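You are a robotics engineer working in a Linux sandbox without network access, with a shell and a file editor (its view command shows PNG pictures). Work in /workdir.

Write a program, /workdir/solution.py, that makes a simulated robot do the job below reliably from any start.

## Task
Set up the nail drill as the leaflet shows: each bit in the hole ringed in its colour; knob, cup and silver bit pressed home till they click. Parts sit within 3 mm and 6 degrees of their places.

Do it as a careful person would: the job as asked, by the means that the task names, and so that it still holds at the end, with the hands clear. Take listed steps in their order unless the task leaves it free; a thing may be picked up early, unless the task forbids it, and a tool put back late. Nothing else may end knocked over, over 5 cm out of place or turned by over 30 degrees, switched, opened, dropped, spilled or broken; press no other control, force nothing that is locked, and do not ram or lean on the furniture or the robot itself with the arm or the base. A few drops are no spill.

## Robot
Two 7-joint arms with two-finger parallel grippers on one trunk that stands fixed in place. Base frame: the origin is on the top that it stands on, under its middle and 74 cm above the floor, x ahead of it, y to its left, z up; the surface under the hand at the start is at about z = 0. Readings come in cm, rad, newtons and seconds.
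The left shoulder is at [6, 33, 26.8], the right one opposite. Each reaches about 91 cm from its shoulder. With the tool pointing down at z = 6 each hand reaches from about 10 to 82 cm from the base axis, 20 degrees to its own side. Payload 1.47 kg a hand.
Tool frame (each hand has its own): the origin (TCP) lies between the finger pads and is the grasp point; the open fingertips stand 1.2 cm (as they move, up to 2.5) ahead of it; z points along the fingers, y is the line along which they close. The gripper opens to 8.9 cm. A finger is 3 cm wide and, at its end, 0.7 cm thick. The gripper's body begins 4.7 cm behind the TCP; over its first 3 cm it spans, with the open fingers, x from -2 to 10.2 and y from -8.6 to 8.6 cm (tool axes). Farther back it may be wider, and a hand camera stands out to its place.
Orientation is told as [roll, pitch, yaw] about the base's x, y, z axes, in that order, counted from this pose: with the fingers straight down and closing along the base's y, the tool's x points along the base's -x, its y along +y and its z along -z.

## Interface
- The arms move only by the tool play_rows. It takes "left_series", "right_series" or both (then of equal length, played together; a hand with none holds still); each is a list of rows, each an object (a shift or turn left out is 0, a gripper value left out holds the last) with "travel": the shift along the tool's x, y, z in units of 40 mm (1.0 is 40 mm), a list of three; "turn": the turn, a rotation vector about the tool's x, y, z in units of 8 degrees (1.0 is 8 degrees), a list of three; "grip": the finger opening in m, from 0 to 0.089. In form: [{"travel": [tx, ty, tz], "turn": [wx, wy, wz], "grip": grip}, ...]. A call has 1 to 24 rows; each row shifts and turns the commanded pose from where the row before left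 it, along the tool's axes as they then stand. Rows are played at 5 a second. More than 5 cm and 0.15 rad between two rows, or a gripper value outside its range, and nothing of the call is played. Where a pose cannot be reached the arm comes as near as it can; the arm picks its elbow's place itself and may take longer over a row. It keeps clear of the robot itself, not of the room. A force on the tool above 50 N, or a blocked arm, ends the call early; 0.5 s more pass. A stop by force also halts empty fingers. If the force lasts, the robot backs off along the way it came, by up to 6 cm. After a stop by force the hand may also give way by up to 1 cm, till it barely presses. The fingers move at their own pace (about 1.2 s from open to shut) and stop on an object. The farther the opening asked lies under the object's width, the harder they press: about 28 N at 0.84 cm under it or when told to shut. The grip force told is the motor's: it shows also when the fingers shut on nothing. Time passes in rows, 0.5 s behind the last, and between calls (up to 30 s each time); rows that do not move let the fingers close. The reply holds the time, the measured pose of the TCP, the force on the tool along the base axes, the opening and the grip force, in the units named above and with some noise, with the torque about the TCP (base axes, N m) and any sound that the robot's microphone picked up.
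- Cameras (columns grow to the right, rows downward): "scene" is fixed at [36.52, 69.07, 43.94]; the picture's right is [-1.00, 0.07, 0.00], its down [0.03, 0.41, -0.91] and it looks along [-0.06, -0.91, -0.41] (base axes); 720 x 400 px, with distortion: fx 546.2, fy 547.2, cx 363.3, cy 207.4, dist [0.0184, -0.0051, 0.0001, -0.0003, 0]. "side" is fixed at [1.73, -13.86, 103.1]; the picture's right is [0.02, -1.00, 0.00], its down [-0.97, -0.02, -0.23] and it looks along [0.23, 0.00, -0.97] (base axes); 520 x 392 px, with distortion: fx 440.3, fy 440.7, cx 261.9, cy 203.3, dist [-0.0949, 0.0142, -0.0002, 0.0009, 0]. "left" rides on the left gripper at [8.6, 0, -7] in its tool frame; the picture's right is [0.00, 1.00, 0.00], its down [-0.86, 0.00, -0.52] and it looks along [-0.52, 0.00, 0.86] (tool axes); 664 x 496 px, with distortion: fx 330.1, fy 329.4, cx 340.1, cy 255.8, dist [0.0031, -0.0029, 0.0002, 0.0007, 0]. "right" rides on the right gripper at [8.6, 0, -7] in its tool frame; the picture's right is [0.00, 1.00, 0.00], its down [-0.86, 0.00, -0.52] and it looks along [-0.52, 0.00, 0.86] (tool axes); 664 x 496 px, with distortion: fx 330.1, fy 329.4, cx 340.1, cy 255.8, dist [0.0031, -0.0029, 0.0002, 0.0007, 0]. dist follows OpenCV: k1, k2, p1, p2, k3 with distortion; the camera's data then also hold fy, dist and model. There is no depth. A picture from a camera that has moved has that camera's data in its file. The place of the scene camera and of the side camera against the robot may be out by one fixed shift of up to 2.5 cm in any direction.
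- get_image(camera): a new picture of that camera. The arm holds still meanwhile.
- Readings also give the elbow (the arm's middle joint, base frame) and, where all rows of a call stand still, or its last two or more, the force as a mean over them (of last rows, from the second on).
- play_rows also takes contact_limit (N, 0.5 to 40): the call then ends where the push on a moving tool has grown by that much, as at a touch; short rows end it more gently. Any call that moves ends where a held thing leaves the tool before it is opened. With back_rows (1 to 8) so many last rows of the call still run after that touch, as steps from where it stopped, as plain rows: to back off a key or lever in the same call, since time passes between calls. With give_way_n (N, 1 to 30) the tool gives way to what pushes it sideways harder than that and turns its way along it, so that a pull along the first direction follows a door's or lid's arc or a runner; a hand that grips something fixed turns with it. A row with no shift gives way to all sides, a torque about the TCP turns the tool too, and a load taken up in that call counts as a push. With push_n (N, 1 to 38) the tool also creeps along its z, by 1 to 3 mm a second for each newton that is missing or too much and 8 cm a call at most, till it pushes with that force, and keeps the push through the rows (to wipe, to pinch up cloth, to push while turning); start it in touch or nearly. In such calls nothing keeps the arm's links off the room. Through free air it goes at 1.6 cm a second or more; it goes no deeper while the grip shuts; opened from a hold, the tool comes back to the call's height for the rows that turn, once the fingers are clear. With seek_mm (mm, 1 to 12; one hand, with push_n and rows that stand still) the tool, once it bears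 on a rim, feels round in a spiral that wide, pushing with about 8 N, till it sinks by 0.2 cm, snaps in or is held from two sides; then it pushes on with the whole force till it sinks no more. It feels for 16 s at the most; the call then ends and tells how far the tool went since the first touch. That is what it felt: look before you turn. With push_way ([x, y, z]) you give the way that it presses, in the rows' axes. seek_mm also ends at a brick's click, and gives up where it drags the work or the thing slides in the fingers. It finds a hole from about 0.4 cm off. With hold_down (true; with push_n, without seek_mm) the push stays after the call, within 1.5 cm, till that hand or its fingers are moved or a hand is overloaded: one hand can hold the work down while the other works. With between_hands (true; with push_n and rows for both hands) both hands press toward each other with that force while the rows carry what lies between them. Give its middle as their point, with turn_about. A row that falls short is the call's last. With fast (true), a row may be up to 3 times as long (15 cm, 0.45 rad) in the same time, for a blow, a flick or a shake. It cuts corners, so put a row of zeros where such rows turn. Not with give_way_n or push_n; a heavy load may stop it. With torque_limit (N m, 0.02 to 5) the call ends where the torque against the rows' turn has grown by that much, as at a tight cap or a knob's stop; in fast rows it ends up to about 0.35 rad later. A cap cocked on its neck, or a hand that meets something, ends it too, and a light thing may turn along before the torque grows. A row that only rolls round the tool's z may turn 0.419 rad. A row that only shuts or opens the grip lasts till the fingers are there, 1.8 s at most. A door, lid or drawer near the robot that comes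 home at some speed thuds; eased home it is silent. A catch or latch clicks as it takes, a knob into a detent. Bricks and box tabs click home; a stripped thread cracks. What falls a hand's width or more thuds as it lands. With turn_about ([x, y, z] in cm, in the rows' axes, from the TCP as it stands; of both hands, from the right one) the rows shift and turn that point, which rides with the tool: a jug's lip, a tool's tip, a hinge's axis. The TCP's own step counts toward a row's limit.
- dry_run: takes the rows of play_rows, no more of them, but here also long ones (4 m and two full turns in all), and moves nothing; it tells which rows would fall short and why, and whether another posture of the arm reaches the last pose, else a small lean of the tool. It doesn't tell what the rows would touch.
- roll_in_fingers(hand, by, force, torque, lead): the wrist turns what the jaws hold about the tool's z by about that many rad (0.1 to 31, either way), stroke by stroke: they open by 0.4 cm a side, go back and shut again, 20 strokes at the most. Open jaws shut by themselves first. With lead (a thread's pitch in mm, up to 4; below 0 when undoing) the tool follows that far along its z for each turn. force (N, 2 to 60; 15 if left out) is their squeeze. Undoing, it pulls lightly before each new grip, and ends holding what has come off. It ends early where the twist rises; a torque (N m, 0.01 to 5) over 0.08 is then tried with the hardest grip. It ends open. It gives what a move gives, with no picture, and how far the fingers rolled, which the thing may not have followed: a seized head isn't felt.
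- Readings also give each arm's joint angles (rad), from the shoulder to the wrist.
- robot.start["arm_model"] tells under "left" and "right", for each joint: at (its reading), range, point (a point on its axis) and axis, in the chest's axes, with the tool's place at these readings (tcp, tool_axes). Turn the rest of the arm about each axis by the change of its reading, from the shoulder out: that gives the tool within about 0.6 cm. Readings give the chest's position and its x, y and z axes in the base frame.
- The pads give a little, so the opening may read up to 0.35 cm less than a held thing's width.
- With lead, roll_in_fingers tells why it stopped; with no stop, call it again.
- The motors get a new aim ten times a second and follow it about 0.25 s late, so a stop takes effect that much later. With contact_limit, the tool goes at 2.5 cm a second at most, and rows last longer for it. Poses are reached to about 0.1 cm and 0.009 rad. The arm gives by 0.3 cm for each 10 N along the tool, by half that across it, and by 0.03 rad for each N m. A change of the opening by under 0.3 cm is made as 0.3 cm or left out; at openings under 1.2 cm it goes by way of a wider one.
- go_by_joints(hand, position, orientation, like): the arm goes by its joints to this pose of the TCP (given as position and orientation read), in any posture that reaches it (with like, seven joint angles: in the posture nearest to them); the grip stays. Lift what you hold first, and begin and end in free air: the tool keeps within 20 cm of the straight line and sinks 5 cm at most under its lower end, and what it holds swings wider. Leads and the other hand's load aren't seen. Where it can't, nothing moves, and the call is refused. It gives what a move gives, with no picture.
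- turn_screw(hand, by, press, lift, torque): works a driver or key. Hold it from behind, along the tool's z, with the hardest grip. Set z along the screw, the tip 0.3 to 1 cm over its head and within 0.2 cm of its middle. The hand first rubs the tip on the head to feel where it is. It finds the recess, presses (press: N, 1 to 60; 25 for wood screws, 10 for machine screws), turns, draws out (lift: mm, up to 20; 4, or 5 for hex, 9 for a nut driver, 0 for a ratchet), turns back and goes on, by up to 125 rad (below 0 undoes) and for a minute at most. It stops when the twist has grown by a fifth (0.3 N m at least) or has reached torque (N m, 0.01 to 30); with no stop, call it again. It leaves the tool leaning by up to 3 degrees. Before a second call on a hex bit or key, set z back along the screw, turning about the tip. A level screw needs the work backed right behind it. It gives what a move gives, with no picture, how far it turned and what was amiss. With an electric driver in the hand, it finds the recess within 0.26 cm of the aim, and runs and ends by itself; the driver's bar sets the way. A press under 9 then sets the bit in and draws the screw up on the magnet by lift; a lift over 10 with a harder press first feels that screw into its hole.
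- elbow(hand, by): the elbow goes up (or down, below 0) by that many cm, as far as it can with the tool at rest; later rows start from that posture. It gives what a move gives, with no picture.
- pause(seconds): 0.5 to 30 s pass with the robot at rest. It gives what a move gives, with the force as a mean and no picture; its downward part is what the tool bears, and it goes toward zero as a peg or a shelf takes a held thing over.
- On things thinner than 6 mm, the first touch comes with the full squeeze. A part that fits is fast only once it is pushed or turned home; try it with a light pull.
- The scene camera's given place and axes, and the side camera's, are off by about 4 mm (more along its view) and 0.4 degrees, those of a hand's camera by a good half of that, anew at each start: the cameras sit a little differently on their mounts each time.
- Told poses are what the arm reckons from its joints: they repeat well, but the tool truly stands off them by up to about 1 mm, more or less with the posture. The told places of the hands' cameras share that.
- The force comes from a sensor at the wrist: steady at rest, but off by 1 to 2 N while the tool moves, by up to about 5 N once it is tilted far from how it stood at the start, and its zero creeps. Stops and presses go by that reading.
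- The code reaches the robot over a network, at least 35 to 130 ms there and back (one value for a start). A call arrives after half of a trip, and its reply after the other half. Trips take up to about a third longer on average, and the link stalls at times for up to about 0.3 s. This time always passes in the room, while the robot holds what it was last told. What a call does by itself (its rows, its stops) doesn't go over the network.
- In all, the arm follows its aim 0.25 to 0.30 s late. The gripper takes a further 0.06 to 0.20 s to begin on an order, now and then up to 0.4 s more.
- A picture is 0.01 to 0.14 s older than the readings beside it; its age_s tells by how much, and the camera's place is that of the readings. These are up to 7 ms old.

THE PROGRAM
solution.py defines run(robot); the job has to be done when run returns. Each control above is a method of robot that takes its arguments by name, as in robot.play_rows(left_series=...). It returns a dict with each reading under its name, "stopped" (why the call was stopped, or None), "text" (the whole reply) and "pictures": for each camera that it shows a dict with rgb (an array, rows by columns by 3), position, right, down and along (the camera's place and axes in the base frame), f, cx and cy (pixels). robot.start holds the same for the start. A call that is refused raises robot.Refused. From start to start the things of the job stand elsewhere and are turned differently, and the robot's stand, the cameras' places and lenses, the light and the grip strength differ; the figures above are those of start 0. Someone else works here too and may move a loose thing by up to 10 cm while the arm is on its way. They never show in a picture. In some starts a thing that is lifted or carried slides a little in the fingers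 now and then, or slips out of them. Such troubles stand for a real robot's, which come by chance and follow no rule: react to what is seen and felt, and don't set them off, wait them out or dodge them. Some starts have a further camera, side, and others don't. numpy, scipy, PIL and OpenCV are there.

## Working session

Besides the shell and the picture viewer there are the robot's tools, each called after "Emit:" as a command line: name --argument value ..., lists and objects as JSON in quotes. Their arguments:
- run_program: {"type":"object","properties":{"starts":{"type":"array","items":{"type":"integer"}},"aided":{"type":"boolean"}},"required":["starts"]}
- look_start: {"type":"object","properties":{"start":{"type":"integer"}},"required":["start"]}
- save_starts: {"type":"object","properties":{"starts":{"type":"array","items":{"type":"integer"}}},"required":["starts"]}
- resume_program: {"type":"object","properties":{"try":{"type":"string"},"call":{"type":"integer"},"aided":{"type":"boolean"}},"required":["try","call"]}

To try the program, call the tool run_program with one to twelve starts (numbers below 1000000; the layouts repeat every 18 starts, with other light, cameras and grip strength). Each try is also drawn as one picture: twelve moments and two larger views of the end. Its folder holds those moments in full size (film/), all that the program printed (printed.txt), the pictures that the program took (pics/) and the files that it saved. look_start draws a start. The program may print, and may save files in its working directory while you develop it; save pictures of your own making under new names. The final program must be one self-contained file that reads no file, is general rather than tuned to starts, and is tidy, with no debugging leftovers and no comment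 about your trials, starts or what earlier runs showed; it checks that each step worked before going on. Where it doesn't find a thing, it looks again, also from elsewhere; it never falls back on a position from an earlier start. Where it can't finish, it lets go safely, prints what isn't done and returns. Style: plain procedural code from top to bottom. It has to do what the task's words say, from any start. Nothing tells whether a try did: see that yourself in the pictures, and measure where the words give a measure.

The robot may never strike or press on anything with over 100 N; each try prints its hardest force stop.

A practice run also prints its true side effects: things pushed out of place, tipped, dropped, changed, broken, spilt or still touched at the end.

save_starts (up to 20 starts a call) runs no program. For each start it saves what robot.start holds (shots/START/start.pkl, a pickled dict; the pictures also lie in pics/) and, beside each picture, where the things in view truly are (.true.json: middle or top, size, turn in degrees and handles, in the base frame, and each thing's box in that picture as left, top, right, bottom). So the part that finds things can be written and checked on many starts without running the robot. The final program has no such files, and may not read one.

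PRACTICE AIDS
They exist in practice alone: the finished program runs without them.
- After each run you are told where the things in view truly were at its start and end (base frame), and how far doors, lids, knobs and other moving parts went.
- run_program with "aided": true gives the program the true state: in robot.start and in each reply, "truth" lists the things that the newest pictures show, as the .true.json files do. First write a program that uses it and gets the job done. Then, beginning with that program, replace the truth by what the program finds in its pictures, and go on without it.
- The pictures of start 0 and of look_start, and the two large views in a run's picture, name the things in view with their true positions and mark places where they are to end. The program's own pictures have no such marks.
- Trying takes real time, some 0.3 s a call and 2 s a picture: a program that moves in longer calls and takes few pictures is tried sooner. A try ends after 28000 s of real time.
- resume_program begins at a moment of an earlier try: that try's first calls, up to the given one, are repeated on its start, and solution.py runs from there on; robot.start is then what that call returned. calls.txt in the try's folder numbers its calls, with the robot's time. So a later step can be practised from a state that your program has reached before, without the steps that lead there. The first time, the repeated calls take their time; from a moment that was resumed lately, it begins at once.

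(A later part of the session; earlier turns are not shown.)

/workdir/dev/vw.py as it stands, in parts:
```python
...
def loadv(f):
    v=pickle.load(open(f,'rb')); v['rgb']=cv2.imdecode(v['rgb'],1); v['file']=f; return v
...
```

```bash
cd /workdir && cat dev/p9_job.py dev/log.py
```

```text
# ---------------------------------------------------------------- taking a part

def review(view, wanted):
    """Measures the wanted part anew, and follows any other thing that has been moved."""
    for name, pose in list(W["at"].items()):
        if name not in W["in"] and name not in (wanted, "leaflet", "rest"):
            skip = (name,) + BENEATH.get(name, ())
            score, weight = judge([view], name, pose, skip)
            if weight[0] > 1 and (score[0] < 0.2 or name == W["in"].get(wanted)):
                moved = search([view], name, near=middle_of(name, pose), radius=11, least=0.45)
                log("review", name, score, weight, pp(pose), "->", None if moved is None else pp(moved))  #DEV
                if moved is not None:
                    found_at(name, moved)
    middle = middle_of(wanted, W["at"][wanted])
    for radius in (2, 11):
        if W["in"].get(wanted) == "rack":
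            pose = search_rack([view], wanted, [apply(inv(W["at"]["rack"]), W["at"][wanted][:3, 3] + RACK_DEPTH * W["at"][wanted][:3, 2])[0]])
        else:
            pose = search([view], wanted, near=middle, radius=radius)
        log("recheck", wanted, round(max(one[0] for one in W.get("found", [[0]])), 2), pp(W["at"][wanted]), "->", None if pose is None else pp(pose))  #DEV
        if pose is not None:
            return found_at(wanted, pose)
    forget(wanted, middle)
    raise Trouble(f"the {wanted} is not where it was")


def forget(name, near):
    W["at"].pop(name, None)
    W["in"].pop(name, None)
    W["last seen"][name], W["views"] = near, []
    W["unseen"][:] = 1


def is_held(hand, name):
    return abs(W["width"][hand] - GRIPS[kind(name)][2] + 0.1) < 0.45


def fetch(name, place):
    """Takes up a part so that it can be brought to its place."""
    width = GRIPS[kind(name)][2]
    for _ in range(4):
        plan = plan_fetch(name, W["at"][name], place)
        if plan["cost"] > 9:
            plan = min(plan, plan_fetch(name, W["at"][name], None), key=lambda one: one["cost"] + 5 * (one is not plan))
        hand = plan["hand"]
        log("plan", name, hand, round(plan["cost"], 1), pp(plan["hold"]))  #DEV
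        if not np.isfinite(plan["cost"]):
            raise Trouble(f"there is no way to take the {name}")
        park(other_hand(hand))
        if abs(W["width"][hand] - width - GAPE) > 0.3:
            set_width(hand, width + GAPE)
        travel(hand, plan["q"])
        review(look(hand), name)
        pose = spun_like(name, W["at"][name], plan["path"][1] @ inv(plan["hold"]))
        path = pick_paths(name, pose[None], plan["hold"][None])[0]
        near = np.linalg.norm(path[0, 1, :3, 3] - plan["path"][1, :3, 3]) < 1.5
        if near and np.linalg.norm(turn_between(path[0, 1], plan["path"][1])) < 0.2 and np.isfinite(
                hand_costs(path, width + GAPE, obstacles((name,)))[0]):
            break
    else:
        raise Trouble(f"the {name} cannot be come at")
    above, tool = path[0]
    touch = is_lying(pose) and width < 2
    move(hand, (between(above, tool, 0.25), 1.5))
    reply = move(hand, (shifted(tool, Z * 0.6), 0.5), (shifted(tool, Z * -0.4 * touch), 0.12 if touch else 0.2), contact_limit=5)
    log("pick landing", W["tool"][hand][:3, 3] - tool[:3, 3])  #DEV
    if W["tool"][hand][2, 3] > tool[2, 3] + 0.4:
        move(hand, (above, 1.5))
        raise Trouble(f"the fingers met something over the {name}: {reply['stopped']}")
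    set_width(hand, 0)
    if not is_held(hand, name):
        set_width(hand, width + GAPE)
        move(hand, (above, 1.5))
        raise Trouble(f"the fingers did not close on the {name}")
    W["held"][hand] = name, inv(plan["hold"])
    del W["at"][name]
    W["in"].pop(name, None)
    rise = above[:3, 3] - tool[:3, 3]
    reply = move(hand, (shifted(W["tool"][hand], 0.35 * rise), 0.5), (shifted(W["tool"][hand], rise), 1.5))
    if reply["stopped"]:
        raise Trouble(f"lifting the {name}: {reply['stopped']}")


# ---------------------------------------------------------------- putting a part in its place

def watch(hand, name, place):
    """Brings the other hand's camera to where it sees the part and its seat from a second side."""
    low, high = (tool_for(hand, place, height) for height in (0, place["depth"] + 0.7))
    pose, mouth = high @ W["held"][hand][1], apply(home(place), Z * place["depth"])
    own = (high @ W["mount"][hand])[:3, 3] - mouth
    distance = 18 + 1.1 * model(name)["reach"]
    slabs, eyes, costs = hand_slabs(high, W["width"][hand]) + occluders(), [], []
    points = np.vstack([pose[:3, 3], mouth + 0.2 * Z, apply(pose, model(name)["skin"])])
    for bearing in np.arange(20) * np.pi / 10:
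        for rise, farther in ((0.35, 0), (0.55, 0), (0.8, 0), (0.45, 8), (0.7, 8)):
            eyes.append(mouth + (distance + farther) * (rot(Z * bearing) @ rot(-Y * rise) @ X))
            unseen = blocked(points, eyes[-1], slabs).any(1)
            across = abs(np.sin(bearing - np.arctan2(own[1], own[0])))
            costs.append(6 * unseen[2:].mean() + 4 * unseen[:2].sum() + 5 * (1 - across) ** 1.5 + farther / 5)
    tools = np.concatenate([viewpoints(other_hand(hand), eye, mouth + 1.5 * Z, 8) for eye in eyes])
    sink = low[:3, 3] - W["tool"][hand][:3, 3]
    wrist = arm_balls(hand, link_poses(hand, W["q"][hand]))[0, 17:]
    reserved = hand_slabs(low, W["width"][hand]) + [post(ball + sink - 4 * Z, ball, 4.5) for ball in wrist]
    crossed = np.maximum(0, SIDE[hand] * (apply(tools, [-25 * Z])[:, 0, 1] - mouth[1]))
    if not stand_at(other_hand(hand), tools, np.repeat(costs, 8) + crossed / 8, reserved):
        raise Trouble(f"the {name} cannot be watched")
    log("watch cost", round(costs[np.linalg.norm(np.array(eyes) - (W["tool"][other_hand(hand)] @ W["mount"][other_hand(hand)])[:3, 3], axis=1).argmin()], 1), "of", round(min(costs), 1))  #DEV


def tool_for(hand, place, height):
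    """The tool pose that holds the part square over its seat, at a height."""
    name, grip = W["held"][hand]
    return spun_like(name, home(place) @ frame(Z * height), W["tool"][hand] @ grip) @ inv(grip)


def height_over(hand, place):
    return (inv(home(place)) @ W["tool"][hand] @ W["held"][hand][1])[2, 3]


def track(views, name, pose, axes, slack, others, tries):
    """Fits a thing from its expected pose and from others round it; gives the best and how well that is borne out."""
    found = []
    for count in range(tries):
        stray = W["dice"].normal(0, slack) * (count > 0)
        start = axes @ frame(stray[:3], stray[3:]) @ inv(axes) @ pose
        fitted, borne, total = fit(views, name, start, slack, axes, others=others, spans=(10, 6, 3, 2))
        colour = np.array([agreement(view, name, fitted[None], 0 * open_pixels(view), others) for view in views])[..., 0]
        score = borne * (colour[:, 0] @ colour[:, 1] / (colour[:, 1].sum() + 0.01)) ** 0.5 * min(1, total / 60)
        found.append((score - 0.04 * (count > 0), borne, total, fitted))
        if count == 0 and score > 0.8:
            break
    best = max(found, key=lambda one: one[0])
    log("    track", name, np.round(best[:3], 2), "first", round(found[0][0], 2), "moved", (inv(axes) @ best[3] @ inv(pose) @ axes)[:3, 3], np.degrees(turn_between(pose, best[3]) @ axes[:3, :3]))  #DEV
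    return best[3], best[0]


def look_at_seat(name, place, pose):
    """Pictures of both hands' cameras, each set right by how it shows the part's holder."""
    holder, views = place["holder"], [look(hand) for hand in HANDS]
    others = occluders((holder, name)) + (slabs_of(name, pose) if name != "hood" else [])
    axes = W["at"][holder] @ frame(model(holder)["middle"])
    slack = (0.2, 0.2, 0.2, 0.03, 0.03, 0) if holder == "handpiece" else (0.2, 0.2, 0.15, 0, 0, 0.02 * (holder != "cup"))
    seen, score = track(views, holder, W["at"][holder], axes, slack, others, 4)
    if score < 0.3:
        raise Trouble(f"the {holder} is not where it was")
    place_at(holder, seen)
    mouth = home(place) @ frame(Z * place["depth"])
    for view in views:
        motion = align([(view, holder, seen)], (0.06, 0.06, 0.06, 0.002, 0.002, 0.002), mouth, others, (4, 3, 2))[0]
        view["camera"] = inv(motion) @ view["camera"]
        log("    view shift", (inv(mouth) @ motion @ mouth)[:3, 3])  #DEV
    return views


def measure_grip(hand, place):
    """Finds how the part stands against its seat, and takes that as the way it sits in the fingers."""
    name, grip = W["held"][hand]
    pose = W["tool"][hand] @ grip
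    views = look_at_seat(name, place, pose)
    slack = (0.3, 0.3, 0.3, 0.06, 0.06, 0.03 * (name in ("block", "hood")))
    seen, score = track(views, name, pose, pose @ frame(Z * GRIPS[kind(name)][0]), slack, occluders(), 12)
    keep(views, [(name, seen), (place["holder"], W["at"][place["holder"]])])  #DEV
    if score < 0.3:
        raise Trouble(f"the {name} is not seen in the fingers")
    W["held"][hand] = name, inv(W["tool"][hand]) @ seen
    log("  part vs seat", pp(inv(home(place)) @ seen))  #DEV
    return np.linalg.norm(apply(inv(home(place)) @ seen, [0 * Z, Z])[:, :2], axis=1).max()


def steady(reply, name):
    if reply["stopped"]:
        raise Trouble(f"stopped with the {name}: {reply['stopped']}")


def bring_over(hand, name, place):
    """Carries a part over its seat, with the other hand watching."""
    for _ in range(3):
        cost, _, q = plan_placing(hand, name, inv(W["held"][hand][1])[None], place)
        if cost[0] > 9:
            break
        park(other_hand(hand))
        travel(hand, q[0])
        watch(hand, name, place)
        measure_grip(hand, place)
        short = short_by(name, inv(W["held"][hand][1])[None], place)[0]
        path = np.array([[tool_for(hand, place, place["depth"] + 4.5), tool_for(hand, place, short)]])
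        if np.isfinite(hand_costs(path, W["width"][hand] + LET_GO, obstacles((name,)))[0]):
            return
    lay_aside(hand, name, place)
    raise Trouble(f"the {name} has to be taken anew")


def insert(hand, name, place):
    """Lowers a part into or onto its seat by feel, aiming anew where it lands on the rim."""
    depth = place["depth"]
    for _ in range(4):
        for _ in range(3):
            if name == "hood" and height_over(hand, place) > depth + 4:
                steady(move(hand, (tool_for(hand, place, depth + 4), 1.0)), name)
            steady(move(hand, (tool_for(hand, place, depth + 0.8), 0.8)), name)
            if measure_grip(hand, place) < 0.2:
                break
        short = short_by(name, inv(W["held"][hand][1])[None], place)[0]
        end = short if short > 0.2 else -0.2
        legs = [(depth + 0.35, 0.25), (max(depth - 0.5, end), 0.12), (end + 0.5, 0.3), (end, 0.12)]
        legs = [(tool_for(hand, place, height), step) for height, step in legs if height == depth + 0.35 or height <= max(depth - 0.5, end)]
        reply = move(hand, *legs, contact_limit=7)
        log("  inserted to", round(height_over(hand, place), 2), "short", round(short, 2), "of", depth, pp(inv(home(place)) @ W["tool"][hand] @ W["held"][hand][1]))  #DEV
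        if height_over(hand, place) > depth - 0.25 and is_held(hand, name):
            reply = play(hand, [{}] * 4, push_n=8, seek_mm=3, push_way=(W["tool"][hand][:3, :3].T @ -Z).tolist())
            log("  sought to", round(height_over(hand, place), 2), pp(inv(home(place)) @ W["tool"][hand] @ W["held"][hand][1]), said(reply))  #DEV
        if not is_held(hand, name):
            raise Trouble(f"the {name} left the fingers")
        if height_over(hand, place) < depth - 0.25:
            return
    raise Trouble(f"the {name} does not go in")


def lay_aside(hand, name, place):
    """Leaves the held part on the table, where it can be taken in a better way."""
    plan = plan_aside(hand, name, place)
    if not np.isfinite(plan["cost"]):
        raise Trouble(f"there is no room to lay the {name} down")
    log("aside", name, round(plan["cost"], 1), pp(plan["path"][1]))  #DEV
    above, tool = plan["path"]
    park(other_hand(hand))
    travel(hand, plan["q"])
    move(hand, (shifted(tool, Z * 0.7), 0.5), (shifted(tool, Z * -0.5), 0.12), contact_limit=4)
    pose = W["tool"][hand] @ W["held"].pop(hand)[1]
    set_width(hand, GRIPS[kind(name)][2] + LET_GO)
    found_at(name, pose)
    move(hand, (between(tool, above, 0.3), 0.5), (above, 1.5))


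def press(hand, force):
    """Pushes straight down; tells whether something clicked."""
    way = (W["tool"][hand][:3, :3].T @ -Z).tolist()
    reply = play(hand, [{}] * 8, push_n=force, push_way=way)
    log("  press", said(reply))  #DEV
    return "click" in reply["text"]


def deliver(hand, name, place):
    bring_over(hand, name, place)
    insert(hand, name, place)
    if place["click"]:
        press(hand, 25)
        log("  pressed to", round(height_over(hand, place), 2))  #DEV
    pose = W["tool"][hand] @ W["held"].pop(hand)[1]
    set_width(hand, GRIPS[kind(name)][2] + LET_GO)
    W["at"][name], W["in"][name] = spun_like(name, home(place), pose), place["holder"]
    move(hand, (shifted(W["tool"][hand], Z * 1.5), 0.5), (shifted(W["tool"][hand], Z * (6.5 if name in ("hood", "handpiece") else 5)), 1.5))
    views = look_at_seat(name, place, W["at"][name])
    slack = (0.15, 0.15, 0.4, 0.04, 0.04, 0.02 * (name in ("block", "hood")))
    seen, score = track(views, name, W["at"][name], W["at"][name] @ frame(Z * place["depth"]), slack, occluders((name,)), 8)
    keep(views, [(name, seen), (place["holder"], W["at"][place["holder"]])])  #DEV
    log("PLACED", name, round(score, 2), pp(inv(home(place)) @ seen))  #DEV
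    W["at"][name] = seen


def set_in(name, place):
    for _ in range(4):
        try:
            holding = [hand for hand in W["held"] if W["held"][hand][0] == name]
            if holding and not is_held(holding[0], name):
                forget(name, W["tool"][holding[0]][:3, 3])
                del W["held"][holding[0]]
            if not W["held"]:
                hunt([name], W["last seen"].get(name, W["at"]["base"][:3, 3]), 15)
                fetch(name, place)
            return deliver(next(iter(W["held"])), name, place)
        except Trouble as trouble:
            log("TROUBLE", trouble)  #DEV
            print(trouble)
    raise Trouble(f"the {name} could not be set in")


def the_steps():
    steps = [("block", seat("base", RECESS, BASE_TOP, 0.6))]
    steps += [(colour + " bit", seat("block", HOLES[i], BLOCK_TOP, 1.5))
              for colour, i in (("red", 5), ("blue", 3), ("green", 0), ("yellow", 1), ("pink", 2), ("white", 4))]
    steps += [(name, seat("block", PEGS[i], BLOCK_TOP + 1.4, 1.4, False)) for name, i in (
        ("orange sleeve 1", 0), ("purple sleeve 1", 2), ("orange sleeve 2", 1), ("purple sleeve 2", 3))]
    steps += [("hood", seat("block", (0, 0), BLOCK_TOP, 1.2, False)), ("knob", seat("base", SHAFT, 6, 0.9, False, True)),
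              ("brush", seat("base", BRUSH_HOLE, BASE_TOP, 2)), ("cup", seat("base", WELL, BASE_TOP, 1, click=True)),
              ("handpiece", seat("cup", (0, 0), 4.4, 4)), ("silver bit", seat("handpiece", (0, 0), 12, 1.5, click=True))]
    return steps


def run(robot):
    try:
        if not resumed(robot):  #DEV
            begin(robot)
            W["last seen"], W["done"] = {}, []
            survey()
        for name, place in the_steps():
            if name in W["done"]:  #DEV
                continue  #DEV
            checkpoint()  #DEV
            W["done"].append(name)  #DEV
            try:  #DEV
                set_in(name, place)
            except Trouble as trouble:  #DEV
                log("GAVE UP", trouble)  #DEV
                if W["held"] or name == "block" or name not in W["at"]:  #DEV
                    break  #DEV
        for hand in HANDS:
            park(hand)
    except Exception:
        log(_tb.format_exc())


# ================================================================ development only
import pickle as _pickle, time as _time, traceback as _tb
_LOG = open("log.txt", "a", buffering=1)
_T0 = _time.time()
_N = [0]
np.set_printoptions(precision=2, suppress=True, linewidth=200)


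def log(*a):
    print(f"[{_N[0]:4d} {W.get('clock', 0):6.1f} {_time.time() - _T0:5.0f} cpu{_time.process_time():4.0f}]", *a, file=_LOG)


def pp(p):
    return f"{p[:3, 3].round(2)} z{p[:3, 2].round(3)} yaw{np.degrees(yaw_of(p)):.1f}"


class _Spy:
    def __init__(self, robot):
        self.r, self.start, self.Refused = robot, robot.start, robot.Refused

    def __getattr__(self, name):
        def call(**k):
            _N[0] += 1
            try:
                r = getattr(self.r, name)(**k)
            except self.Refused as e:
                _N[0] -= 1
                log("   REFUSED", name, str(e)[:200], np.round(k.get("like", 0), 2))
                raise
            W["clock"] = r.get("clock", W.get("clock", 0))
            if "truth" in r:
                W["truth"] = r["truth"]
            if name in ("play_rows", "go_by_joints"):
                h = k.get("hand") or ("left" if "left_series" in k else "right")
                o = {a: b for a, b in k.items() if a not in ("hand", "left_series", "right_series", "position", "orientation", "like")}
                n = len(k.get(h + "_series", []))
                extra = [l for l in r["text"].split("\n") if any(w in l.lower() for w in ("sound", "click", "thud", "short", "left the", "slid", "heard", "seek", "touch"))]
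                dq = f" dq{np.abs(np.subtract(k['like'], r[h + '_joint angles'])).max():.2f} q{np.round(r[h + '_joint angles'], 1)}" if "like" in k else ""
                log("   ", name[:4], h[0], n, o or "", r[h + "_position"], "F", r[h + "_contact_force"], "w", r[h + "_width"], "g", r[h + "_gripper_force"], dq,
                    "STOP " + str(r["stopped"])[:90] if r["stopped"] else "", [e[:200] for e in extra] or "")
            elif name == "dry_run":
                log("    dry", r["text"][:200])
            return r
        return call


_look = look


def look(hand):
    v = _look(hand)
    v["id"] = _N[0]
    d = {k: x for k, x in v.items() if k in ("hand", "rgb", "tool", "camera", "focal", "centre", "dist", "width", "q", "id", "other hand")}
    d["at"], d["held"], d["mount"], d["truth"] = dict(W["at"]), dict(W["held"]), dict(W["mount"]), W.get("truth")
    d["rgb"] = cv2.imencode(".png", d["rgb"])[1]
    _pickle.dump(d, open(f"v{_N[0]:04d}.pkl", "wb"))
    log("    look", hand, pp(v["tool"]))
    return v


_begin = begin


def begin(robot):
    _begin(_Spy(robot))


def keep(views, items):
    """Saves crops with the fitted outlines."""
    ims = []
    for v in views:
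        n, p = items[0]
        u = project(v, apply(p, model(n)["skin"]))
        c, h = (u.min(0) + u.max(0)) / 2, max(60, np.ptp(u, axis=0).max() * 0.75)
        s = 200 / h
        M = np.array([[s, 0, 200 - s * c[0]], [0, s, 200 - s * c[1]]])
        im = cv2.warpAffine((255 * (v["rgb"][:, :, ::-1] / 255.) ** 0.7).astype(np.uint8), M, (400, 400), flags=cv2.INTER_CUBIC)
        for k, (n, p) in enumerate(items):
            loc, st = contours(v, n, p, occluders((n,)))
            for e in project(v, apply(p, loc)) @ M[:, :2].T + M[:, 2]:
                cv2.circle(im, (int(e[0] * 16), int(e[1] * 16)), 12, (0, 255, 0) if k == 0 else (0, 200, 255), -1, cv2.LINE_AA, 4)
        ims.append(im)
    im = np.hstack(ims)
    cv2.putText(im, f"{_N[0]} {items[0][0]}", (4, 14), 0, 0.5, (0, 0, 255), 1)
    cv2.imwrite(f"k{_N[0]:04d}.jpg", im)


RESUME = None


def checkpoint():
    d = {k: v for k, v in W.items() if k not in ("robot", "views", "models", "found")}
    _pickle.dump(d, open(f"c{_N[0]:04d}.pkl", "wb"))
    log("checkpoint")


def resumed(robot):
    if RESUME:
        W.update(_pickle.load(open(RESUME, "rb")), robot=_Spy(robot), views=[])
        _N[0] = int(RESUME[-8:-4])
        W.setdefault("refused", {h: [] for h in HANDS})
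        note(robot.start)
    return RESUME


def said(reply):
    return [l[:400] for l in reply["text"].split("\n") if l and not l.startswith(("left_", "right_", "chest", "clock"))]
```

```bash
cd /workdir && cat dev/lg.sh dev/ks.py dev/res.sh dev/vw.py; cat dev/env.py; cat dev/fake.py; ls runs; ls runs/014_start0 | grep -c . ; ls runs/014_start0 | grep '^c0' | tr '\n' ' '
```

```text
#!/bin/bash
# lg.sh run [pattern]  : the essentials of a log
grep -E "${2:-PLACED|TROUBLE|GAVE|inserted|press|Error|line [0-9]|aside|REFUSED|STOP.*(50|block|left the)}" /workdir/runs/$1/log.txt | sed -E 's/^\[ *([0-9]+)[^]]*\] */\1 /' | cut -c1-${3:-170}
import sys,glob,cv2,numpy as np
sys.path.insert(0,'/workdir/dev')
from vw import sheet
d=sys.argv[1]; lo=int(sys.argv[2]) if len(sys.argv)>2 else 0; hi=int(sys.argv[3]) if len(sys.argv)>3 else 9999
c=int(sys.argv[4]) if len(sys.argv)>4 else 2; s=float(sys.argv[5]) if len(sys.argv)>5 else 0.8
fs=[f for f in sorted(glob.glob(f'/workdir/runs/{d}/k*.jpg')) if lo<=int(f[-8:-4])<=hi]
sheet([cv2.imread(f) for f in fs],c,out='/workdir/v/a.png',s=s); print(len(fs))
#!/bin/bash
# res.sh rundir call
cd /workdir; dev/build.sh; printf "RESUME = '/workdir/runs/$1/c%04d.pkl'\n" $2 >> solution.py; ls runs/$1/c$(printf %04d $2).pkl
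import pickle,glob,sys,cv2,numpy as np
def loadv(f):
    v=pickle.load(open(f,'rb')); v['rgb']=cv2.imdecode(v['rgb'],1); v['file']=f; return v
def views(d): return [loadv(f) for f in sorted(glob.glob(d+'/v*.pkl'))]
def show(v,gam=0.8): return np.clip(255*(v['rgb'][:,:,::-1]/255.)**gam,0,255).astype(np.uint8).copy()
def sheet(ims,c,out='v/a.png',s=1.0,names=None):
    ims=[cv2.resize(i,None,fx=s,fy=s,interpolation=cv2.INTER_CUBIC if s>1 else cv2.INTER_AREA) if s!=1 else i.copy() for i in ims]
    if names:
        for i,n in zip(ims,names): cv2.putText(i,str(n),(4,14),0,0.5,(0,255,255),1)
    H=max(i.shape[0] for i in ims);Wd=max(i.shape[1] for i in ims)
    ims=[np.pad(i,((0,H-i.shape[0]+2),(0,Wd-i.shape[1]+2),(0,0))) for i in ims]
    while len(ims)%c: ims.append(ims[0]*0)
    cv2.imwrite(out,np.vstack([np.hstack(ims[i:i+c]) for i in range(0,len(ims),c)]))
if __name__=='__main__':
    d=sys.argv[1];c=int(sys.argv[2]);s=float(sys.argv[3]);ids=[int(x) for x in sys.argv[4:]]
    V=[loadv(f'{d}/v{i:04d}.pkl') for i in ids] if ids else views(d)
    sheet([show(v) for v in V],c,s=s,names=[v['id'] for v in V])
import sys,os,pickle,glob,time,json
sys.path.insert(0,'/workdir/dev')
for _f in sorted(glob.glob('/workdir/dev/p[0-9]_*.py')): exec(compile(open(_f).read(),_f,'exec'))
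from vw import *
np.set_printoptions(precision=3,suppress=True,linewidth=180)
class _R: pass
def setup(layout=0):
    r=_R(); r.start=pickle.load(open(f'/workdir/shots/{layout%18}/start.pkl','rb')); begin(r)
setup(0)
def oldview(f,hand,width=8.87):
    p=pickle.load(open(f,'rb')); cam=told_camera(p)
    return prepare(dict(hand=hand,rgb=p['rgb'],tool=cam@inv(W['told mount'][hand]),camera=cam,focal=np.array([p['f'],p['fy']]),centre=np.array([p['cx'],p['cy']]),dist=p['dist'],width=width,id=os.path.basename(f)[:-4]))
_prep=prepare
def prepare(v):
    if 'other hand' not in v:
        o=other_hand(v['hand']);v['other hand']=hand_slabs(tool_poses(o,v['q'][o])[0],8.9) if 'q' in v else []
    return _prep(v)
def log(*a): pass
def lv(d,i): return prepare(loadv(f'{d}/v{i:04d}.pkl'))
def overlay(v,items,centre=None,h=None,size=440,others=(),gam=0.7,found=False):
    """items: list of (name, pose)"""
    P=[(n,p,contours(v,n,p,others)) for n,p in items]
    if centre is None:
        n,p=items[0]; u=project(v,apply(p,model(n)['skin'])); centre=(u.min(0)+u.max(0))/2
        if h is None: h=max(14,(u.max(0)-u.min(0)).max()*0.62)
    s=size/(2*h)
    M=np.array([[s,0,size/2-s*centre[0]],[0,s,size/2-s*centre[1]]])
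    im=cv2.warpAffine(show(v,gam),M,(size,size),flags=cv2.INTER_CUBIC)
    for n,p,(loc,st) in P:
        if not len(loc): continue
        a=project(v,apply(p,loc-st*0.22))@M[:,:2].T+M[:,2]; b=project(v,apply(p,loc+st*0.22))@M[:,:2].T+M[:,2]
        for x,y in zip(a,b): cv2.line(im,tuple(int(t*16) for t in x),tuple(int(t*16) for t in y),(0,255,0),1,cv2.LINE_AA,4)
    return im
def pp(p): return f"{p[:3,3].round(2)} z{p[:3,2].round(3)} yaw{np.degrees(yaw_of(p)):.1f}"
TN={'bit block':'block','green bullet bit':'green bit','yellow barrel bit':'yellow bit','blue ball bit':'blue bit','red drum bit':'red bit','wire brush':'brush','orange sanding sleeve':'orange sleeve','purple sanding sleeve':'purple sleeve','clear hood':'hood','drill handpiece':'handpiece','speed knob':'knob','charging cup':'cup','bit strip':'rack','pink cone bit':'pink bit','white flame bit':'white bit','handpiece rest':'rest','silver carbide bit':'silver bit','nail drill leaflet':'leaflet'}
def true_pose(x):
    n=TN[x['name']]; R=rot(Z*np.radians(x['yaw']))@rot(X*np.radians(x['tilt'] if x['tilt']>10 else 0))
    if n=='leaflet': return n,frame(x['centre'],R)@frame((0,-x['size'][1]/2,-x['size'][2]/2))
    p=frame(x['centre'],R)@frame((0,0,-x['size'][2]/2))
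    if x['tilt']==0 and x['foot_top_z'][0]==0: p[2,3]=0
    return n,p
def truth_of(V):
    T={}
    for v in V:
        for x in v.get('truth') or []:
            if x['name'] not in TN: print('unknown',x);continue
            n,p=true_pose(x)
            if 'sleeve' in n:
                k=[m for m in T if m.startswith(n) and np.linalg.norm(T[m][:3,3]-p[:3,3])<1]
                n=k[0] if k else n+' '+str(1+sum(m.startswith(n) for m in T))
            T.setdefault(n,p)
    return T
exec(open('/workdir/dev/env.py').read())
VERB=[0]
def log(*a):
    if VERB[0]: print(*a)
def keep(*a): pass
def checkpoint(): pass
COUNT=dict(swing=0)
def swing(hand,goal):
    W['q'][hand]=goal; W['tool'][hand]=tool_poses(hand,goal)[0]; COUNT['swing']+=1; return True
def move(hand,*legs,width=None,**o):
    for goal,_ in legs:
        q,ok=solve(hand,goal[None],W['q'][hand][None],12)
        if not ok[0]: print('   !! move not reached',hand)
        W['q'][hand]=q[0]; W['tool'][hand]=goal.copy()
    if width is not None: W['width'][hand]=width
    return dict(stopped=None,text='click')
def set_width(hand,w):
    W['width'][hand]=w if w>0 else GRIPS[kind(W['wanted'])][2]
    return dict(stopped=None,text='')
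def play(hand,rows,**o): return dict(stopped=None,text='click')
def look(hand): return None
def review(view,wanted): W['wanted']=wanted
def measure_grip(hand,place): return 0
def look_at_seat(*a): return []
def track(views,name,pose,*a): return pose,1
def load(f):
    W['refused']={h:[] for h in HANDS}
    W.update(pickle.load(open(f,'rb')),views=[])
_route=route
def route(hand,goal):
    t=time.time();w=_route(hand,goal)
    if w is None and VERB[0]:
        sl=obstacles(W["held"].get(hand, ())[:1]);e=np.array([W['q'][hand],goal])
        print('   noroute',hand,e.round(2).tolist(),'room',free_room(hand,e,sl),'arm',arm_room(hand,e,sl),pp(W['tool'][hand]),'->',pp(tool_poses(hand,goal)[0]),round(time.time()-t,1))
        pickle.dump(({k:v for k,v in W.items() if k not in('robot','models','views')},hand,goal),open('/tmp/noroute.pkl','wb'))
        if VERB[0]>1: sys.exit()
    return w
def job(steps):
    for n,p in steps:
        t=time.time();COUNT['swing']=0
        try: set_in(n,p)
        except Trouble as e:
            print('FAIL',e);W['held'].clear();W['at'][n]=home(p);W['in'][n]=p['holder']
            for h in HANDS: swing(h,W['park'][h])
        log('time',n,round(time.time()-t,1),COUNT)
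def brief(steps):
    global log,print
    out=[];_p=print
    def log(*a):
        k=a[0].strip()
        if k=='plan': out.append(f"{a[1][:4]}:{a[2][0]}{a[3]}")
        if k=='aside': out.append(f"ASIDE{a[2]}")
        if k=='stand_at': out.append('x')
        if k=='watch cost': out.append(f"w{a[1]}/{a[3]}")
        if k=='TROUBLE' and 'anew' not in str(a[1]): out.append(f"[{a[1]}]")
        if k=='time': out.append(f"({a[2]:.0f}s) |")
    print=lambda *a: out.append('FAIL') if a[0]=='FAIL' else None
    job(steps);print=_p;print(' '.join(out))
002_start12
003_start0
004_start0
005_start0
006_start10
006_start13
006_start17
006_start7
007_start0
007_start12
008_start19
008_start20
008_start21
008_start22
008_start23
008_start24
008_start25
008_start26
008_start27
008_start28
008_start29
008_start31
009_start0
009_start25
009_start29
010_start0
011_start0
012_start0
013_start0
014_start0
158
c0121.pkl c0143.pkl c0168.pkl c0192.pkl c0226.pkl c0259.pkl c0286.pkl c0308.pkl c0337.pkl c0367.pkl c0393.pkl c0422.pkl c0470.pkl c0503.pkl 
```

```bash
cd /workdir && python3 dev/ks.py 014 143 175 2 0.9; awk '{n=$2+0} 1' runs/014_start0/log.txt | grep -E '^\[ 1(4[3-9]|5[0-9]|6[0-9]|7[0-2]) ' | cut -c1-6,28-230 | head -80
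```

```text
[ 143      look right [ 34.42 -23.66  14.94] z[-0.08  0.93 -0.36] yaw-178.3
[ 143      track block [   0.7     0.89 2338.27] first 0.7 moved [-0.11 -0.05 -0.02] [-0.    0.   -0.29]
[ 143      view shift [-0.02  0.05  0.09]
[ 143      view shift [ 0.04  0.02 -0.05]
[ 143      track green bit [  0.75   0.92 176.41] first 0.75 moved [-0.11  0.07 -0.07] [ 1.12 -2.28  0.  ]
[ 143  PLACED green bit 0.75 [ 0.11 -0.03 -0.07] z[0.01 0.04 1.  ] yaw-135.4
[ 143  checkpoint
[ 143  plan yellow bit left 0.3 [-0.    0.    5.36] z[ 0.  0. -1.] yaw180.0
[ 144      go_b r 0  [22.07, -49.94, 38.02] F [0.1, -0.2, 0.1] w 5.68 g 0.0  dq0.07 q[-0.7 -0.8 -0.1  2.2 -0.1  1.7 -2.3]  
[ 145      play l 1  [34.24, -5.75, 15.04] F [-0.2, -0.1, 0.1] w 2.55 g 0.1   
[ 146      go_b l 0  [36.41, 22.26, 10.45] F [-0.1, -0.4, 0.1] w 2.55 g 0.1  dq0.01 q[ 0.3 -0.3  0.   2.7  0.   0.7  0.3]  
[ 147      look left [36.43 22.2  10.44] z[-0.04 -0.01 -1.  ] yaw0.9
[ 147  review rack [0.53] [6.64] [36.27 14.37  0.  ] z[0. 0. 1.] yaw91.0 -> [36.3  14.41 -0.02] z[0. 0. 1.] yaw90.9
[ 147    rack yellow bit [0.62]
[ 147  recheck yellow bit 0.53 [36.09 22.27  0.58] z[0.04 0.   1.  ] yaw90.9 -> [36.36 22.36  0.58] z[-0.04 -0.03  1.  ] yaw90.9
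[ 148      play l 1  [36.06, 22.08, 9.26] F [-0.3, -0.3, 0.2] w 2.55 g 0.0   
[ 149      play l 9 {'contact_limit': 5} [36.19, 22.14, 5.96] F [-0.1, -0.2, 0.2] w 2.55 g 0.2   
[ 149  pick landing [ 0.02 -0.05  0.03]
[ 150      play l 1  [36.2, 22.14, 5.96] F [0.0, -0.3, 0.3] w 0.99 g 28.1   
[ 151      play l 6  [36.05, 22.03, 10.47] F [-0.2, -0.3, 0.2] w 0.99 g 27.7   
[ 152      go_b l 0  [33.86, -8.32, 23.26] F [-0.1, -0.4, 0.0] w 0.99 g 27.8  dq0.02 q[ 1.   0.1 -0.   1.9  0.   1.1 -0.2]  
[ 153      go_b l 0  [33.82, -8.26, 16.18] F [-0.3, -0.3, -0.3] w 0.99 g 28.1  dq0.00 q[ 1.   0.2 -0.   2.  -0.   0.9 -0.2]  
[ 154      go_b r 0  [33.87, -26.09, 14.32] F [1.0, 0.3, -2.2] w 5.68 g 0.0  dq0.06 q[-0.4  0.1 -0.1  2.6  1.   1.5 -2.8]  
[ 154  watch cost 6.9 of 3.3
[ 155      look left [33.82 -8.29 16.21] z[-0. -0. -1.] yaw-67.4
[ 156      look right [ 33.85 -26.22  14.2 ] z[-0.    0.96 -0.28] yaw89.9
[ 156      track block [   0.63    0.81 2188.36] first 0.63 moved [ 0.03 -0.   -0.02] [ 0.    0.   -0.11]
[ 156      view shift [-0.    0.01  0.09]
[ 156      view shift [ 0.06  0.06 -0.06]
[ 156      track yellow bit [  0.42   0.82 193.11] first 0.42 moved [ 0.03  0.03 -0.08] [-0.7  -2.47 -0.  ]
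[ 156    part vs seat [-0.26 -0.13  5.92] z[0.05 0.01 1.  ] yaw-157.4
[ 157      play l 5  [33.96, -8.32, 12.64] F [-0.4, 0.0, -0.1] w 0.99 g 27.8   
[ 158      look left [33.95 -8.33 12.62] z[ 0.01 -0.05 -1.  ] yaw-67.3
[ 159      look right [ 33.84 -26.24  14.21] z[ 0.    0.96 -0.28] yaw89.9
[ 159      track block [   0.62    0.79 2128.37] first 0.62 moved [-0.02  0.02  0.08] [-0.    0.   -0.01]
[ 159      view shift [-0.    0.01  0.05]
[ 159      view shift [ 0.07  0.01 -0.14]
[ 159      track yellow bit [  0.47   0.9  193.42] first 0.47 moved [-0.12 -0.    0.15] [0.45 3.03 0.  ]
[ 159    part vs seat [0.38 0.13 2.42] z[-0.05 -0.02  1.  ] yaw-157.2
[ 160      play l 1  [33.91, -8.21, 12.52] F [-0.5, -0.2, -0.1] w 0.99 g 28.5   
[ 161      look left [33.92 -8.25 12.51] z[-0.01  0.   -1.  ] yaw-67.4
[ 162      look right [ 33.84 -26.23  14.21] z[ 0.    0.96 -0.28] yaw89.9
[ 162      track block [   0.64    0.82 2178.38] first 0.64 moved [ 0.01  0.   -0.  ] [-0. -0. -0.]
[ 162      view shift [-0.    0.01  0.03]
[ 162      view shift [ 0.06  0.01 -0.13]
[ 162      track yellow bit [  0.38   0.81 193.12] first 0.38 moved [ 0.13 -0.03 -0.14] [ 1.16  3.13 -0.  ]
[ 162    part vs seat [ 0.08 -0.04  2.16] z[-0.06 -0.    1.  ] yaw-157.3
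[ 163      play l 19 {'contact_limit': 7} [34.08, -8.56, 11.68] F [-0.3, -0.8, 1.0] w 0.99 g 28.5  STOP stopped in row 13 (left hand): the force on the tool changed by as much as was asked; the  
[ 163    inserted to 1.32 short 0.0 of 1.5 [0.09 0.11 1.32] z[0. 0. 1.] yaw-157.3
[ 164      play l 4 {'push_n': 8, 'seek_mm': 3, 'push_way': [0.06395631828030929, 0.01895996047448075, 0.9977725739119282]} [34.06, -8.26, 10.64] F [-0.2, -0.5, 0.2] w 0.99 g 28.0  STOP stopped in row 4 (left 
[ 164    sought to 0.28 [-0.23  0.07  0.28] z[0. 0. 1.] yaw-155.9 ["left joints allow a turn about the tool's z of: [3.491, -3.316]", 'the left tool went since the first touch: [-0.03, 0.29, -1.02]', 'stopped 
[ 165      play l 1  [34.05, -8.27, 10.63] F [-0.1, -0.5, 0.4] w 1.65 g 0.0   
[ 166      play l 6  [34.06, -8.24, 15.68] F [-0.3, -0.4, 0.1] w 1.65 g 0.0   
[ 167      look left [34.01 -8.28 15.68] z[-0.01  0.07 -1.  ] yaw-65.9
[ 168      look right [ 33.83 -26.23  14.21] z[ 0.    0.96 -0.28] yaw89.9
[ 168      track block [   0.64    0.82 2148.12] first 0.64 moved [ 0.01 -0.02 -0.04] [-0.    0.   -0.06]
[ 168      view shift [-0.    0.02  0.09]
[ 168      view shift [ 0.04  0.02 -0.1 ]
[ 168      track yellow bit [  0.16   0.44 158.62] first 0.15 moved [ 0.12 -0.04 -0.69] [ 4.04  4.34 -0.02]
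[ 168  PLACED yellow bit 0.16 [ 0.02 -0.06 -0.68] z[-0.1   0.03  0.99] yaw-155.8
[ 168  checkpoint
[ 168  plan pink bit left 1.0 [-0.    0.    4.95] z[ 0.  0. -1.] yaw180.0
[ 169      go_b r 0  [22.09, -50.0, 37.99] F [0.3, -0.3, 0.0] w 5.68 g 0.0  dq0.05 q[-0.7 -0.8 -0.1  2.3 -0.   1.7 -2.3]  
[ 170      play l 1  [34.05, -8.26, 15.65] F [-0.2, -0.2, 0.2] w 2.44 g 0.0   
[ 171      go_b l 0  [34.05, -8.27, 22.68] F [-0.6, -0.2, 0.1] w 2.44 g 0.0  dq0.01 q[ 1.   0.1  0.   1.9 -0.   1.2 -0.2]  
[ 172      go_b l 0  [36.52, 5.98, 10.05] F [-0.3, -0.2, 0.2] w 2.44 g 0.1  dq0.01 q[ 0.8  0.  -0.   2.4 -0.   0.7 -0.8]  Traceback (most recent call last):
  File "/workdir/dev/ks.py", line 7, in <module>
    sheet([cv2.imread(f) for f in fs],c,out='/workdir/v/a.png',s=s); print(len(fs))
    ~~~~~^^^^^^^^^^^^^^^^^^^^^^^^^^^^^^^^^^^^^^^^^^^^^^^^^^^^^^^^^^
  File "/workdir/dev/vw.py", line 10, in sheet
    H=max(i.shape[0] for i in ims);Wd=max(i.shape[1] for i in ims)
ValueError: max() iterable argument is empty
```

```bash
cd /workdir && python3 dev/ks.py 014_start0 143 170 2 1.0
```

```text
5
```

View /workdir/v/a.png

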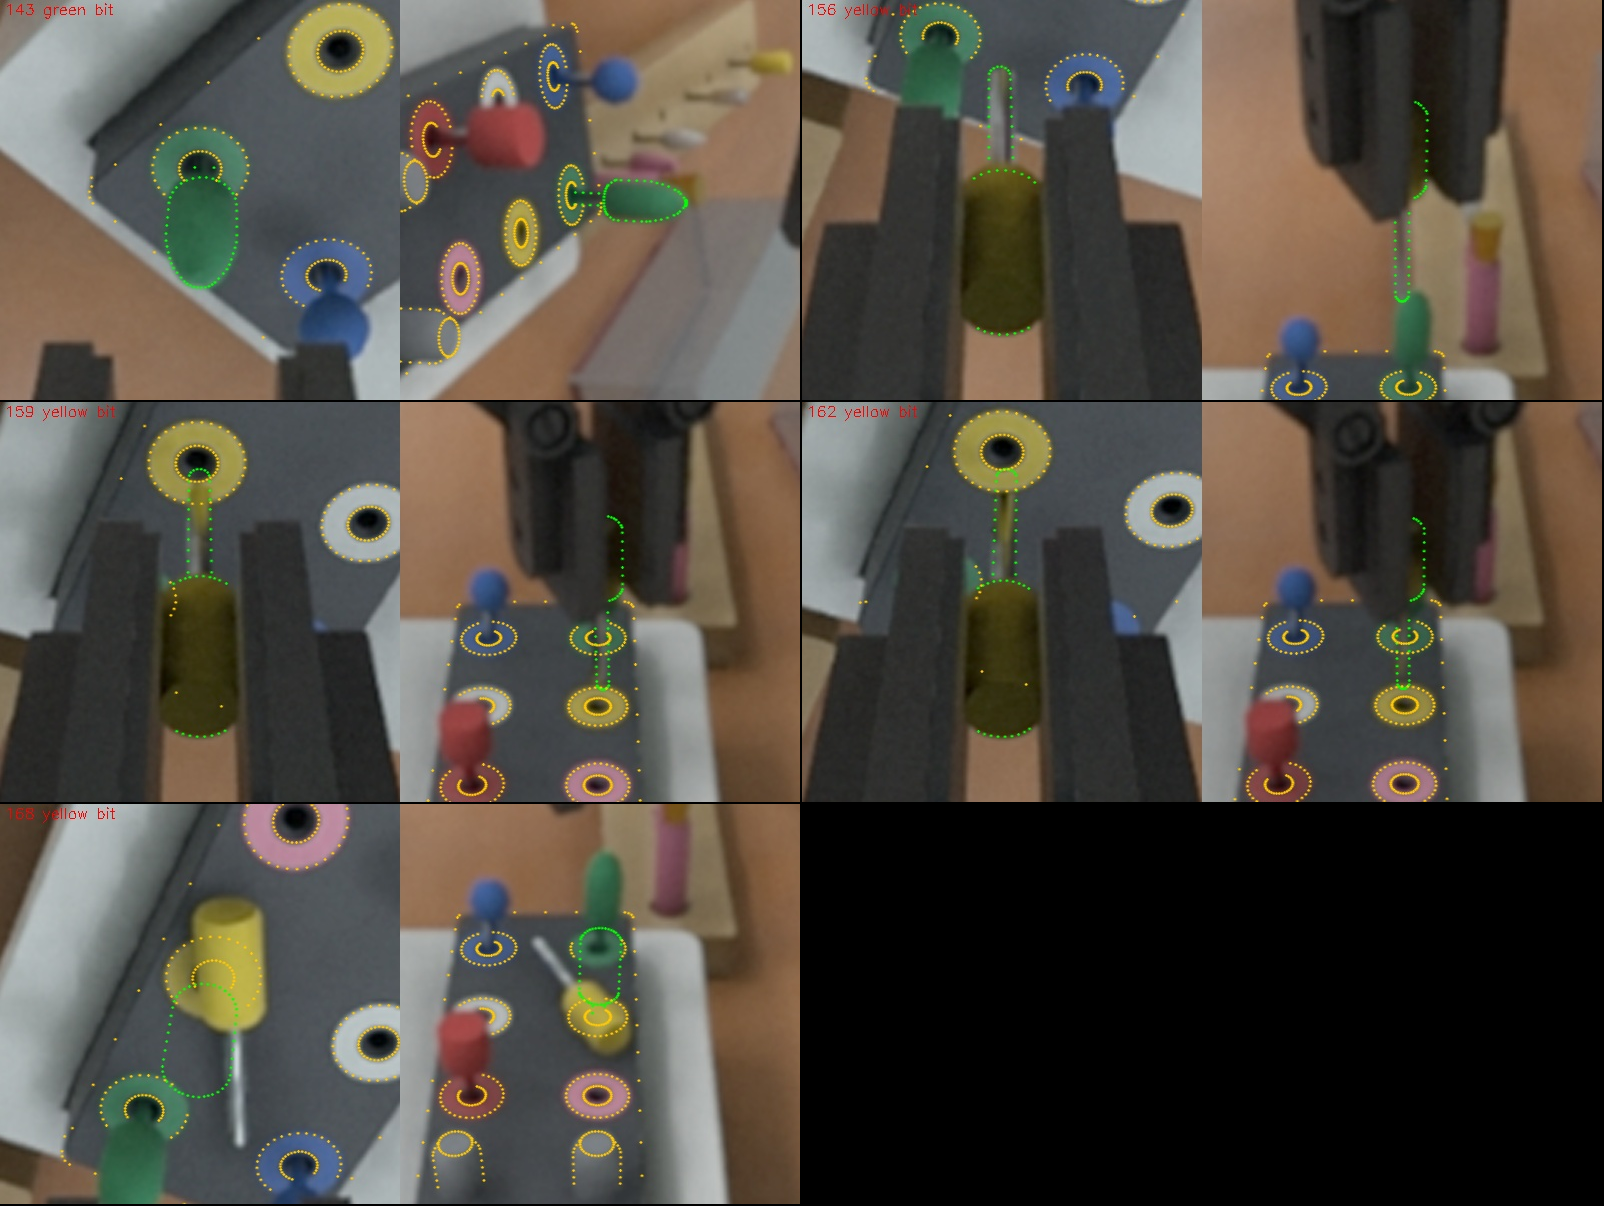

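```bash
cd /workdir && cat > dev/t19.py <<'E'
exec(open('/workdir/dev/env.py').read())
for i in (147,155,156,158,161):
    v=loadv(f'runs/014_start0/v{i:04d}.pkl')
    for x in v['truth']:
        if 'yellow' in x['name'] or (i==155 and 'block' in x['name']): print(i,{k:x[k] for k in x if k not in('box','name')})
v=loadv(sorted(glob.glob('runs/014_start0/v047*.pkl'))[-1])
for x in v['truth']:
    if 'hand' in x['name']: print(x)
E
python3 dev/t19.py; dev/lg.sh 014_start0 "inserted|sought|PLACED|TROUBLE|press" 150; ls runs/014_start0 | grep -E '^v0(4[7-9]|5)' | tr '\n' ' '
```

```text
147 {'centre': [36.2, 22.4, 2.8], 'size': [1.0, 1.0, 4.4], 'yaw': 91.0, 'tilt': 3, 'foot_top_z': [0.6, 5.0]}
155 {'centre': [32.5, -11.1, 6.1], 'size': [15.0, 5.0, 3.4], 'yaw': -90.0, 'tilt': 0, 'foot_top_z': [4.4, 7.8]}
155 {'centre': [33.8, -8.2, 13.1], 'size': [1.0, 1.0, 4.4], 'yaw': 22.0, 'tilt': 3, 'foot_top_z': [10.9, 15.3]}
156 {'centre': [33.8, -8.2, 13.1], 'size': [1.0, 1.0, 4.4], 'yaw': 22.0, 'tilt': 3, 'foot_top_z': [10.9, 15.3]}
158 {'centre': [34.0, -8.4, 9.5], 'size': [1.0, 1.0, 4.4], 'yaw': 22.0, 'tilt': 0, 'foot_top_z': [7.3, 11.7]}
161 {'centre': [33.9, -8.1, 9.4], 'size': [1.0, 1.0, 4.4], 'yaw': 22.0, 'tilt': 3, 'foot_top_z': [7.2, 11.6]}
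{'name': 'drill handpiece', 'centre': [38.2, -36.1, 1.8], 'size': [2.4, 2.4, 12.0], 'yaw': -21.0, 'tilt': 90, 'foot_top_z': [0.4, 3.2]}
139 inserted to -0.15 short 0.0 of 1.5 [ 0.03  0.01 -0.15] z[ 0. -0.  1.] yaw-135.4
143 PLACED green bit 0.75 [ 0.11 -0.03 -0.07] z[0.01 0.04 1.  ] yaw-135.4
163 inserted to 1.32 short 0.0 of 1.5 [0.09 0.11 1.32] z[0. 0. 1.] yaw-157.3
164 sought to 0.28 [-0.23  0.07  0.28] z[0. 0. 1.] yaw-155.9 ["left joints allow a turn about the tool's z of: [3.491, -3.316]", 'the left tool went s
168 PLACED yellow bit 0.16 [ 0.02 -0.06 -0.68] z[-0.1   0.03  0.99] yaw-155.8
188 inserted to -0.13 short 0.0 of 1.5 [-0.01 -0.03 -0.13] z[ 0. -0.  1.] yaw-112.7
192 PLACED pink bit 0.63 [ 0.13  0.01 -0.03] z[-0.03 -0.01  1.  ] yaw-112.7
222 inserted to 0.01 short 0.0 of 1.5 [0.04 0.   0.01] z[ 0. -0.  1.] yaw-157.6
226 PLACED white bit 0.69 [ 0.07  0.08 -0.04] z[-0.02 -0.07  1.  ] yaw-157.7
255 inserted to 0.19 short 0.0 of 1.4 [0.08 0.01 0.19] z[-0.  0.  1.] yaw-179.7
259 PLACED orange sleeve 1 0.76 [ 0.11  0.03 -0.08] z[ 0. -0.  1.] yaw-179.7
282 inserted to 0.58 short 0.0 of 1.4 [-0.05  0.05  0.58] z[-0.01 -0.    1.  ] yaw-45.4
286 PLACED purple sleeve 1 0.81 [-0.05  0.05 -0.15] z[-0.01  0.01  1.  ] yaw-45.3
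304 inserted to 0.04 short 0.0 of 1.4 [ 0.1  -0.    0.04] z[-0. -0.  1.] yaw-179.8
308 PLACED orange sleeve 2 0.78 [ 0.11  0.01 -0.11] z[-0. -0.  1.] yaw-179.8
333 inserted to 0.53 short 0.0 of 1.4 [-0.03 -0.    0.53] z[0. 0. 1.] yaw-67.6
337 PLACED purple sleeve 2 0.77 [-0.01  0.03 -0.18] z[-0.    0.01  1.  ] yaw-67.6
363 inserted to -0.12 short 0.0 of 1.2 [-0.    0.04 -0.12] z[ 0. -0.  1.] yaw-179.8
367 PLACED hood 0.58 [-0.09  0.08 -0.28] z[ 0.   -0.01  1.  ] yaw-179.8
388 inserted to 0.1 short 0.02 of 0.9 [-0.02  0.04  0.1 ] z[-0.01  0.    1.  ] yaw-90.4
389 press ["right joints allow a turn about the tool's z of: [2.967, -4.189]", 'heard: snap']
389 pressed to -0.22
393 PLACED knob 0.79 [-0.03  0.06 -0.02] z[-0.    0.01  1.  ] yaw-90.4
418 inserted to 0.22 short 0.0 of 2 [-0.03  0.02  0.22] z[-0.01  0.    1.  ] yaw-66.9
422 PLACED brush 0.68 [-0.01 -0.13  0.26] z[-0.01  0.02  1.  ] yaw-66.9
442 TROUBLE the cup has to be taken anew
465 inserted to 0.49 short 0.0 of 1 [-0.03 -0.01  0.49] z[ 0.01 -0.    1.  ] yaw179.9
466 press ["right joints allow a turn about the tool's z of: [5.934, -1.571]", 'heard: snap']
466 pressed to -0.15
470 PLACED cup 0.56 [-0.19 -0.05 -0.08] z[0.06 0.   1.  ] yaw-180.0
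485 TROUBLE the fingers did not close on the handpiece
491 TROUBLE the fingers did not close on the handpiece
497 TROUBLE the fingers did not close on the handpiece
503 TROUBLE the fingers did not close on the handpiece
511 TROUBLE there is no room to lay the silver bit down
511 TROUBLE there is no room to lay the silver bit down
511 TROUBLE there is no room to lay the silver bit down
511 TROUBLE there is no room to lay the silver bit down
v0470.pkl v0480.pkl v0486.pkl v0492.pkl v0498.pkl v0507.pkl 
```

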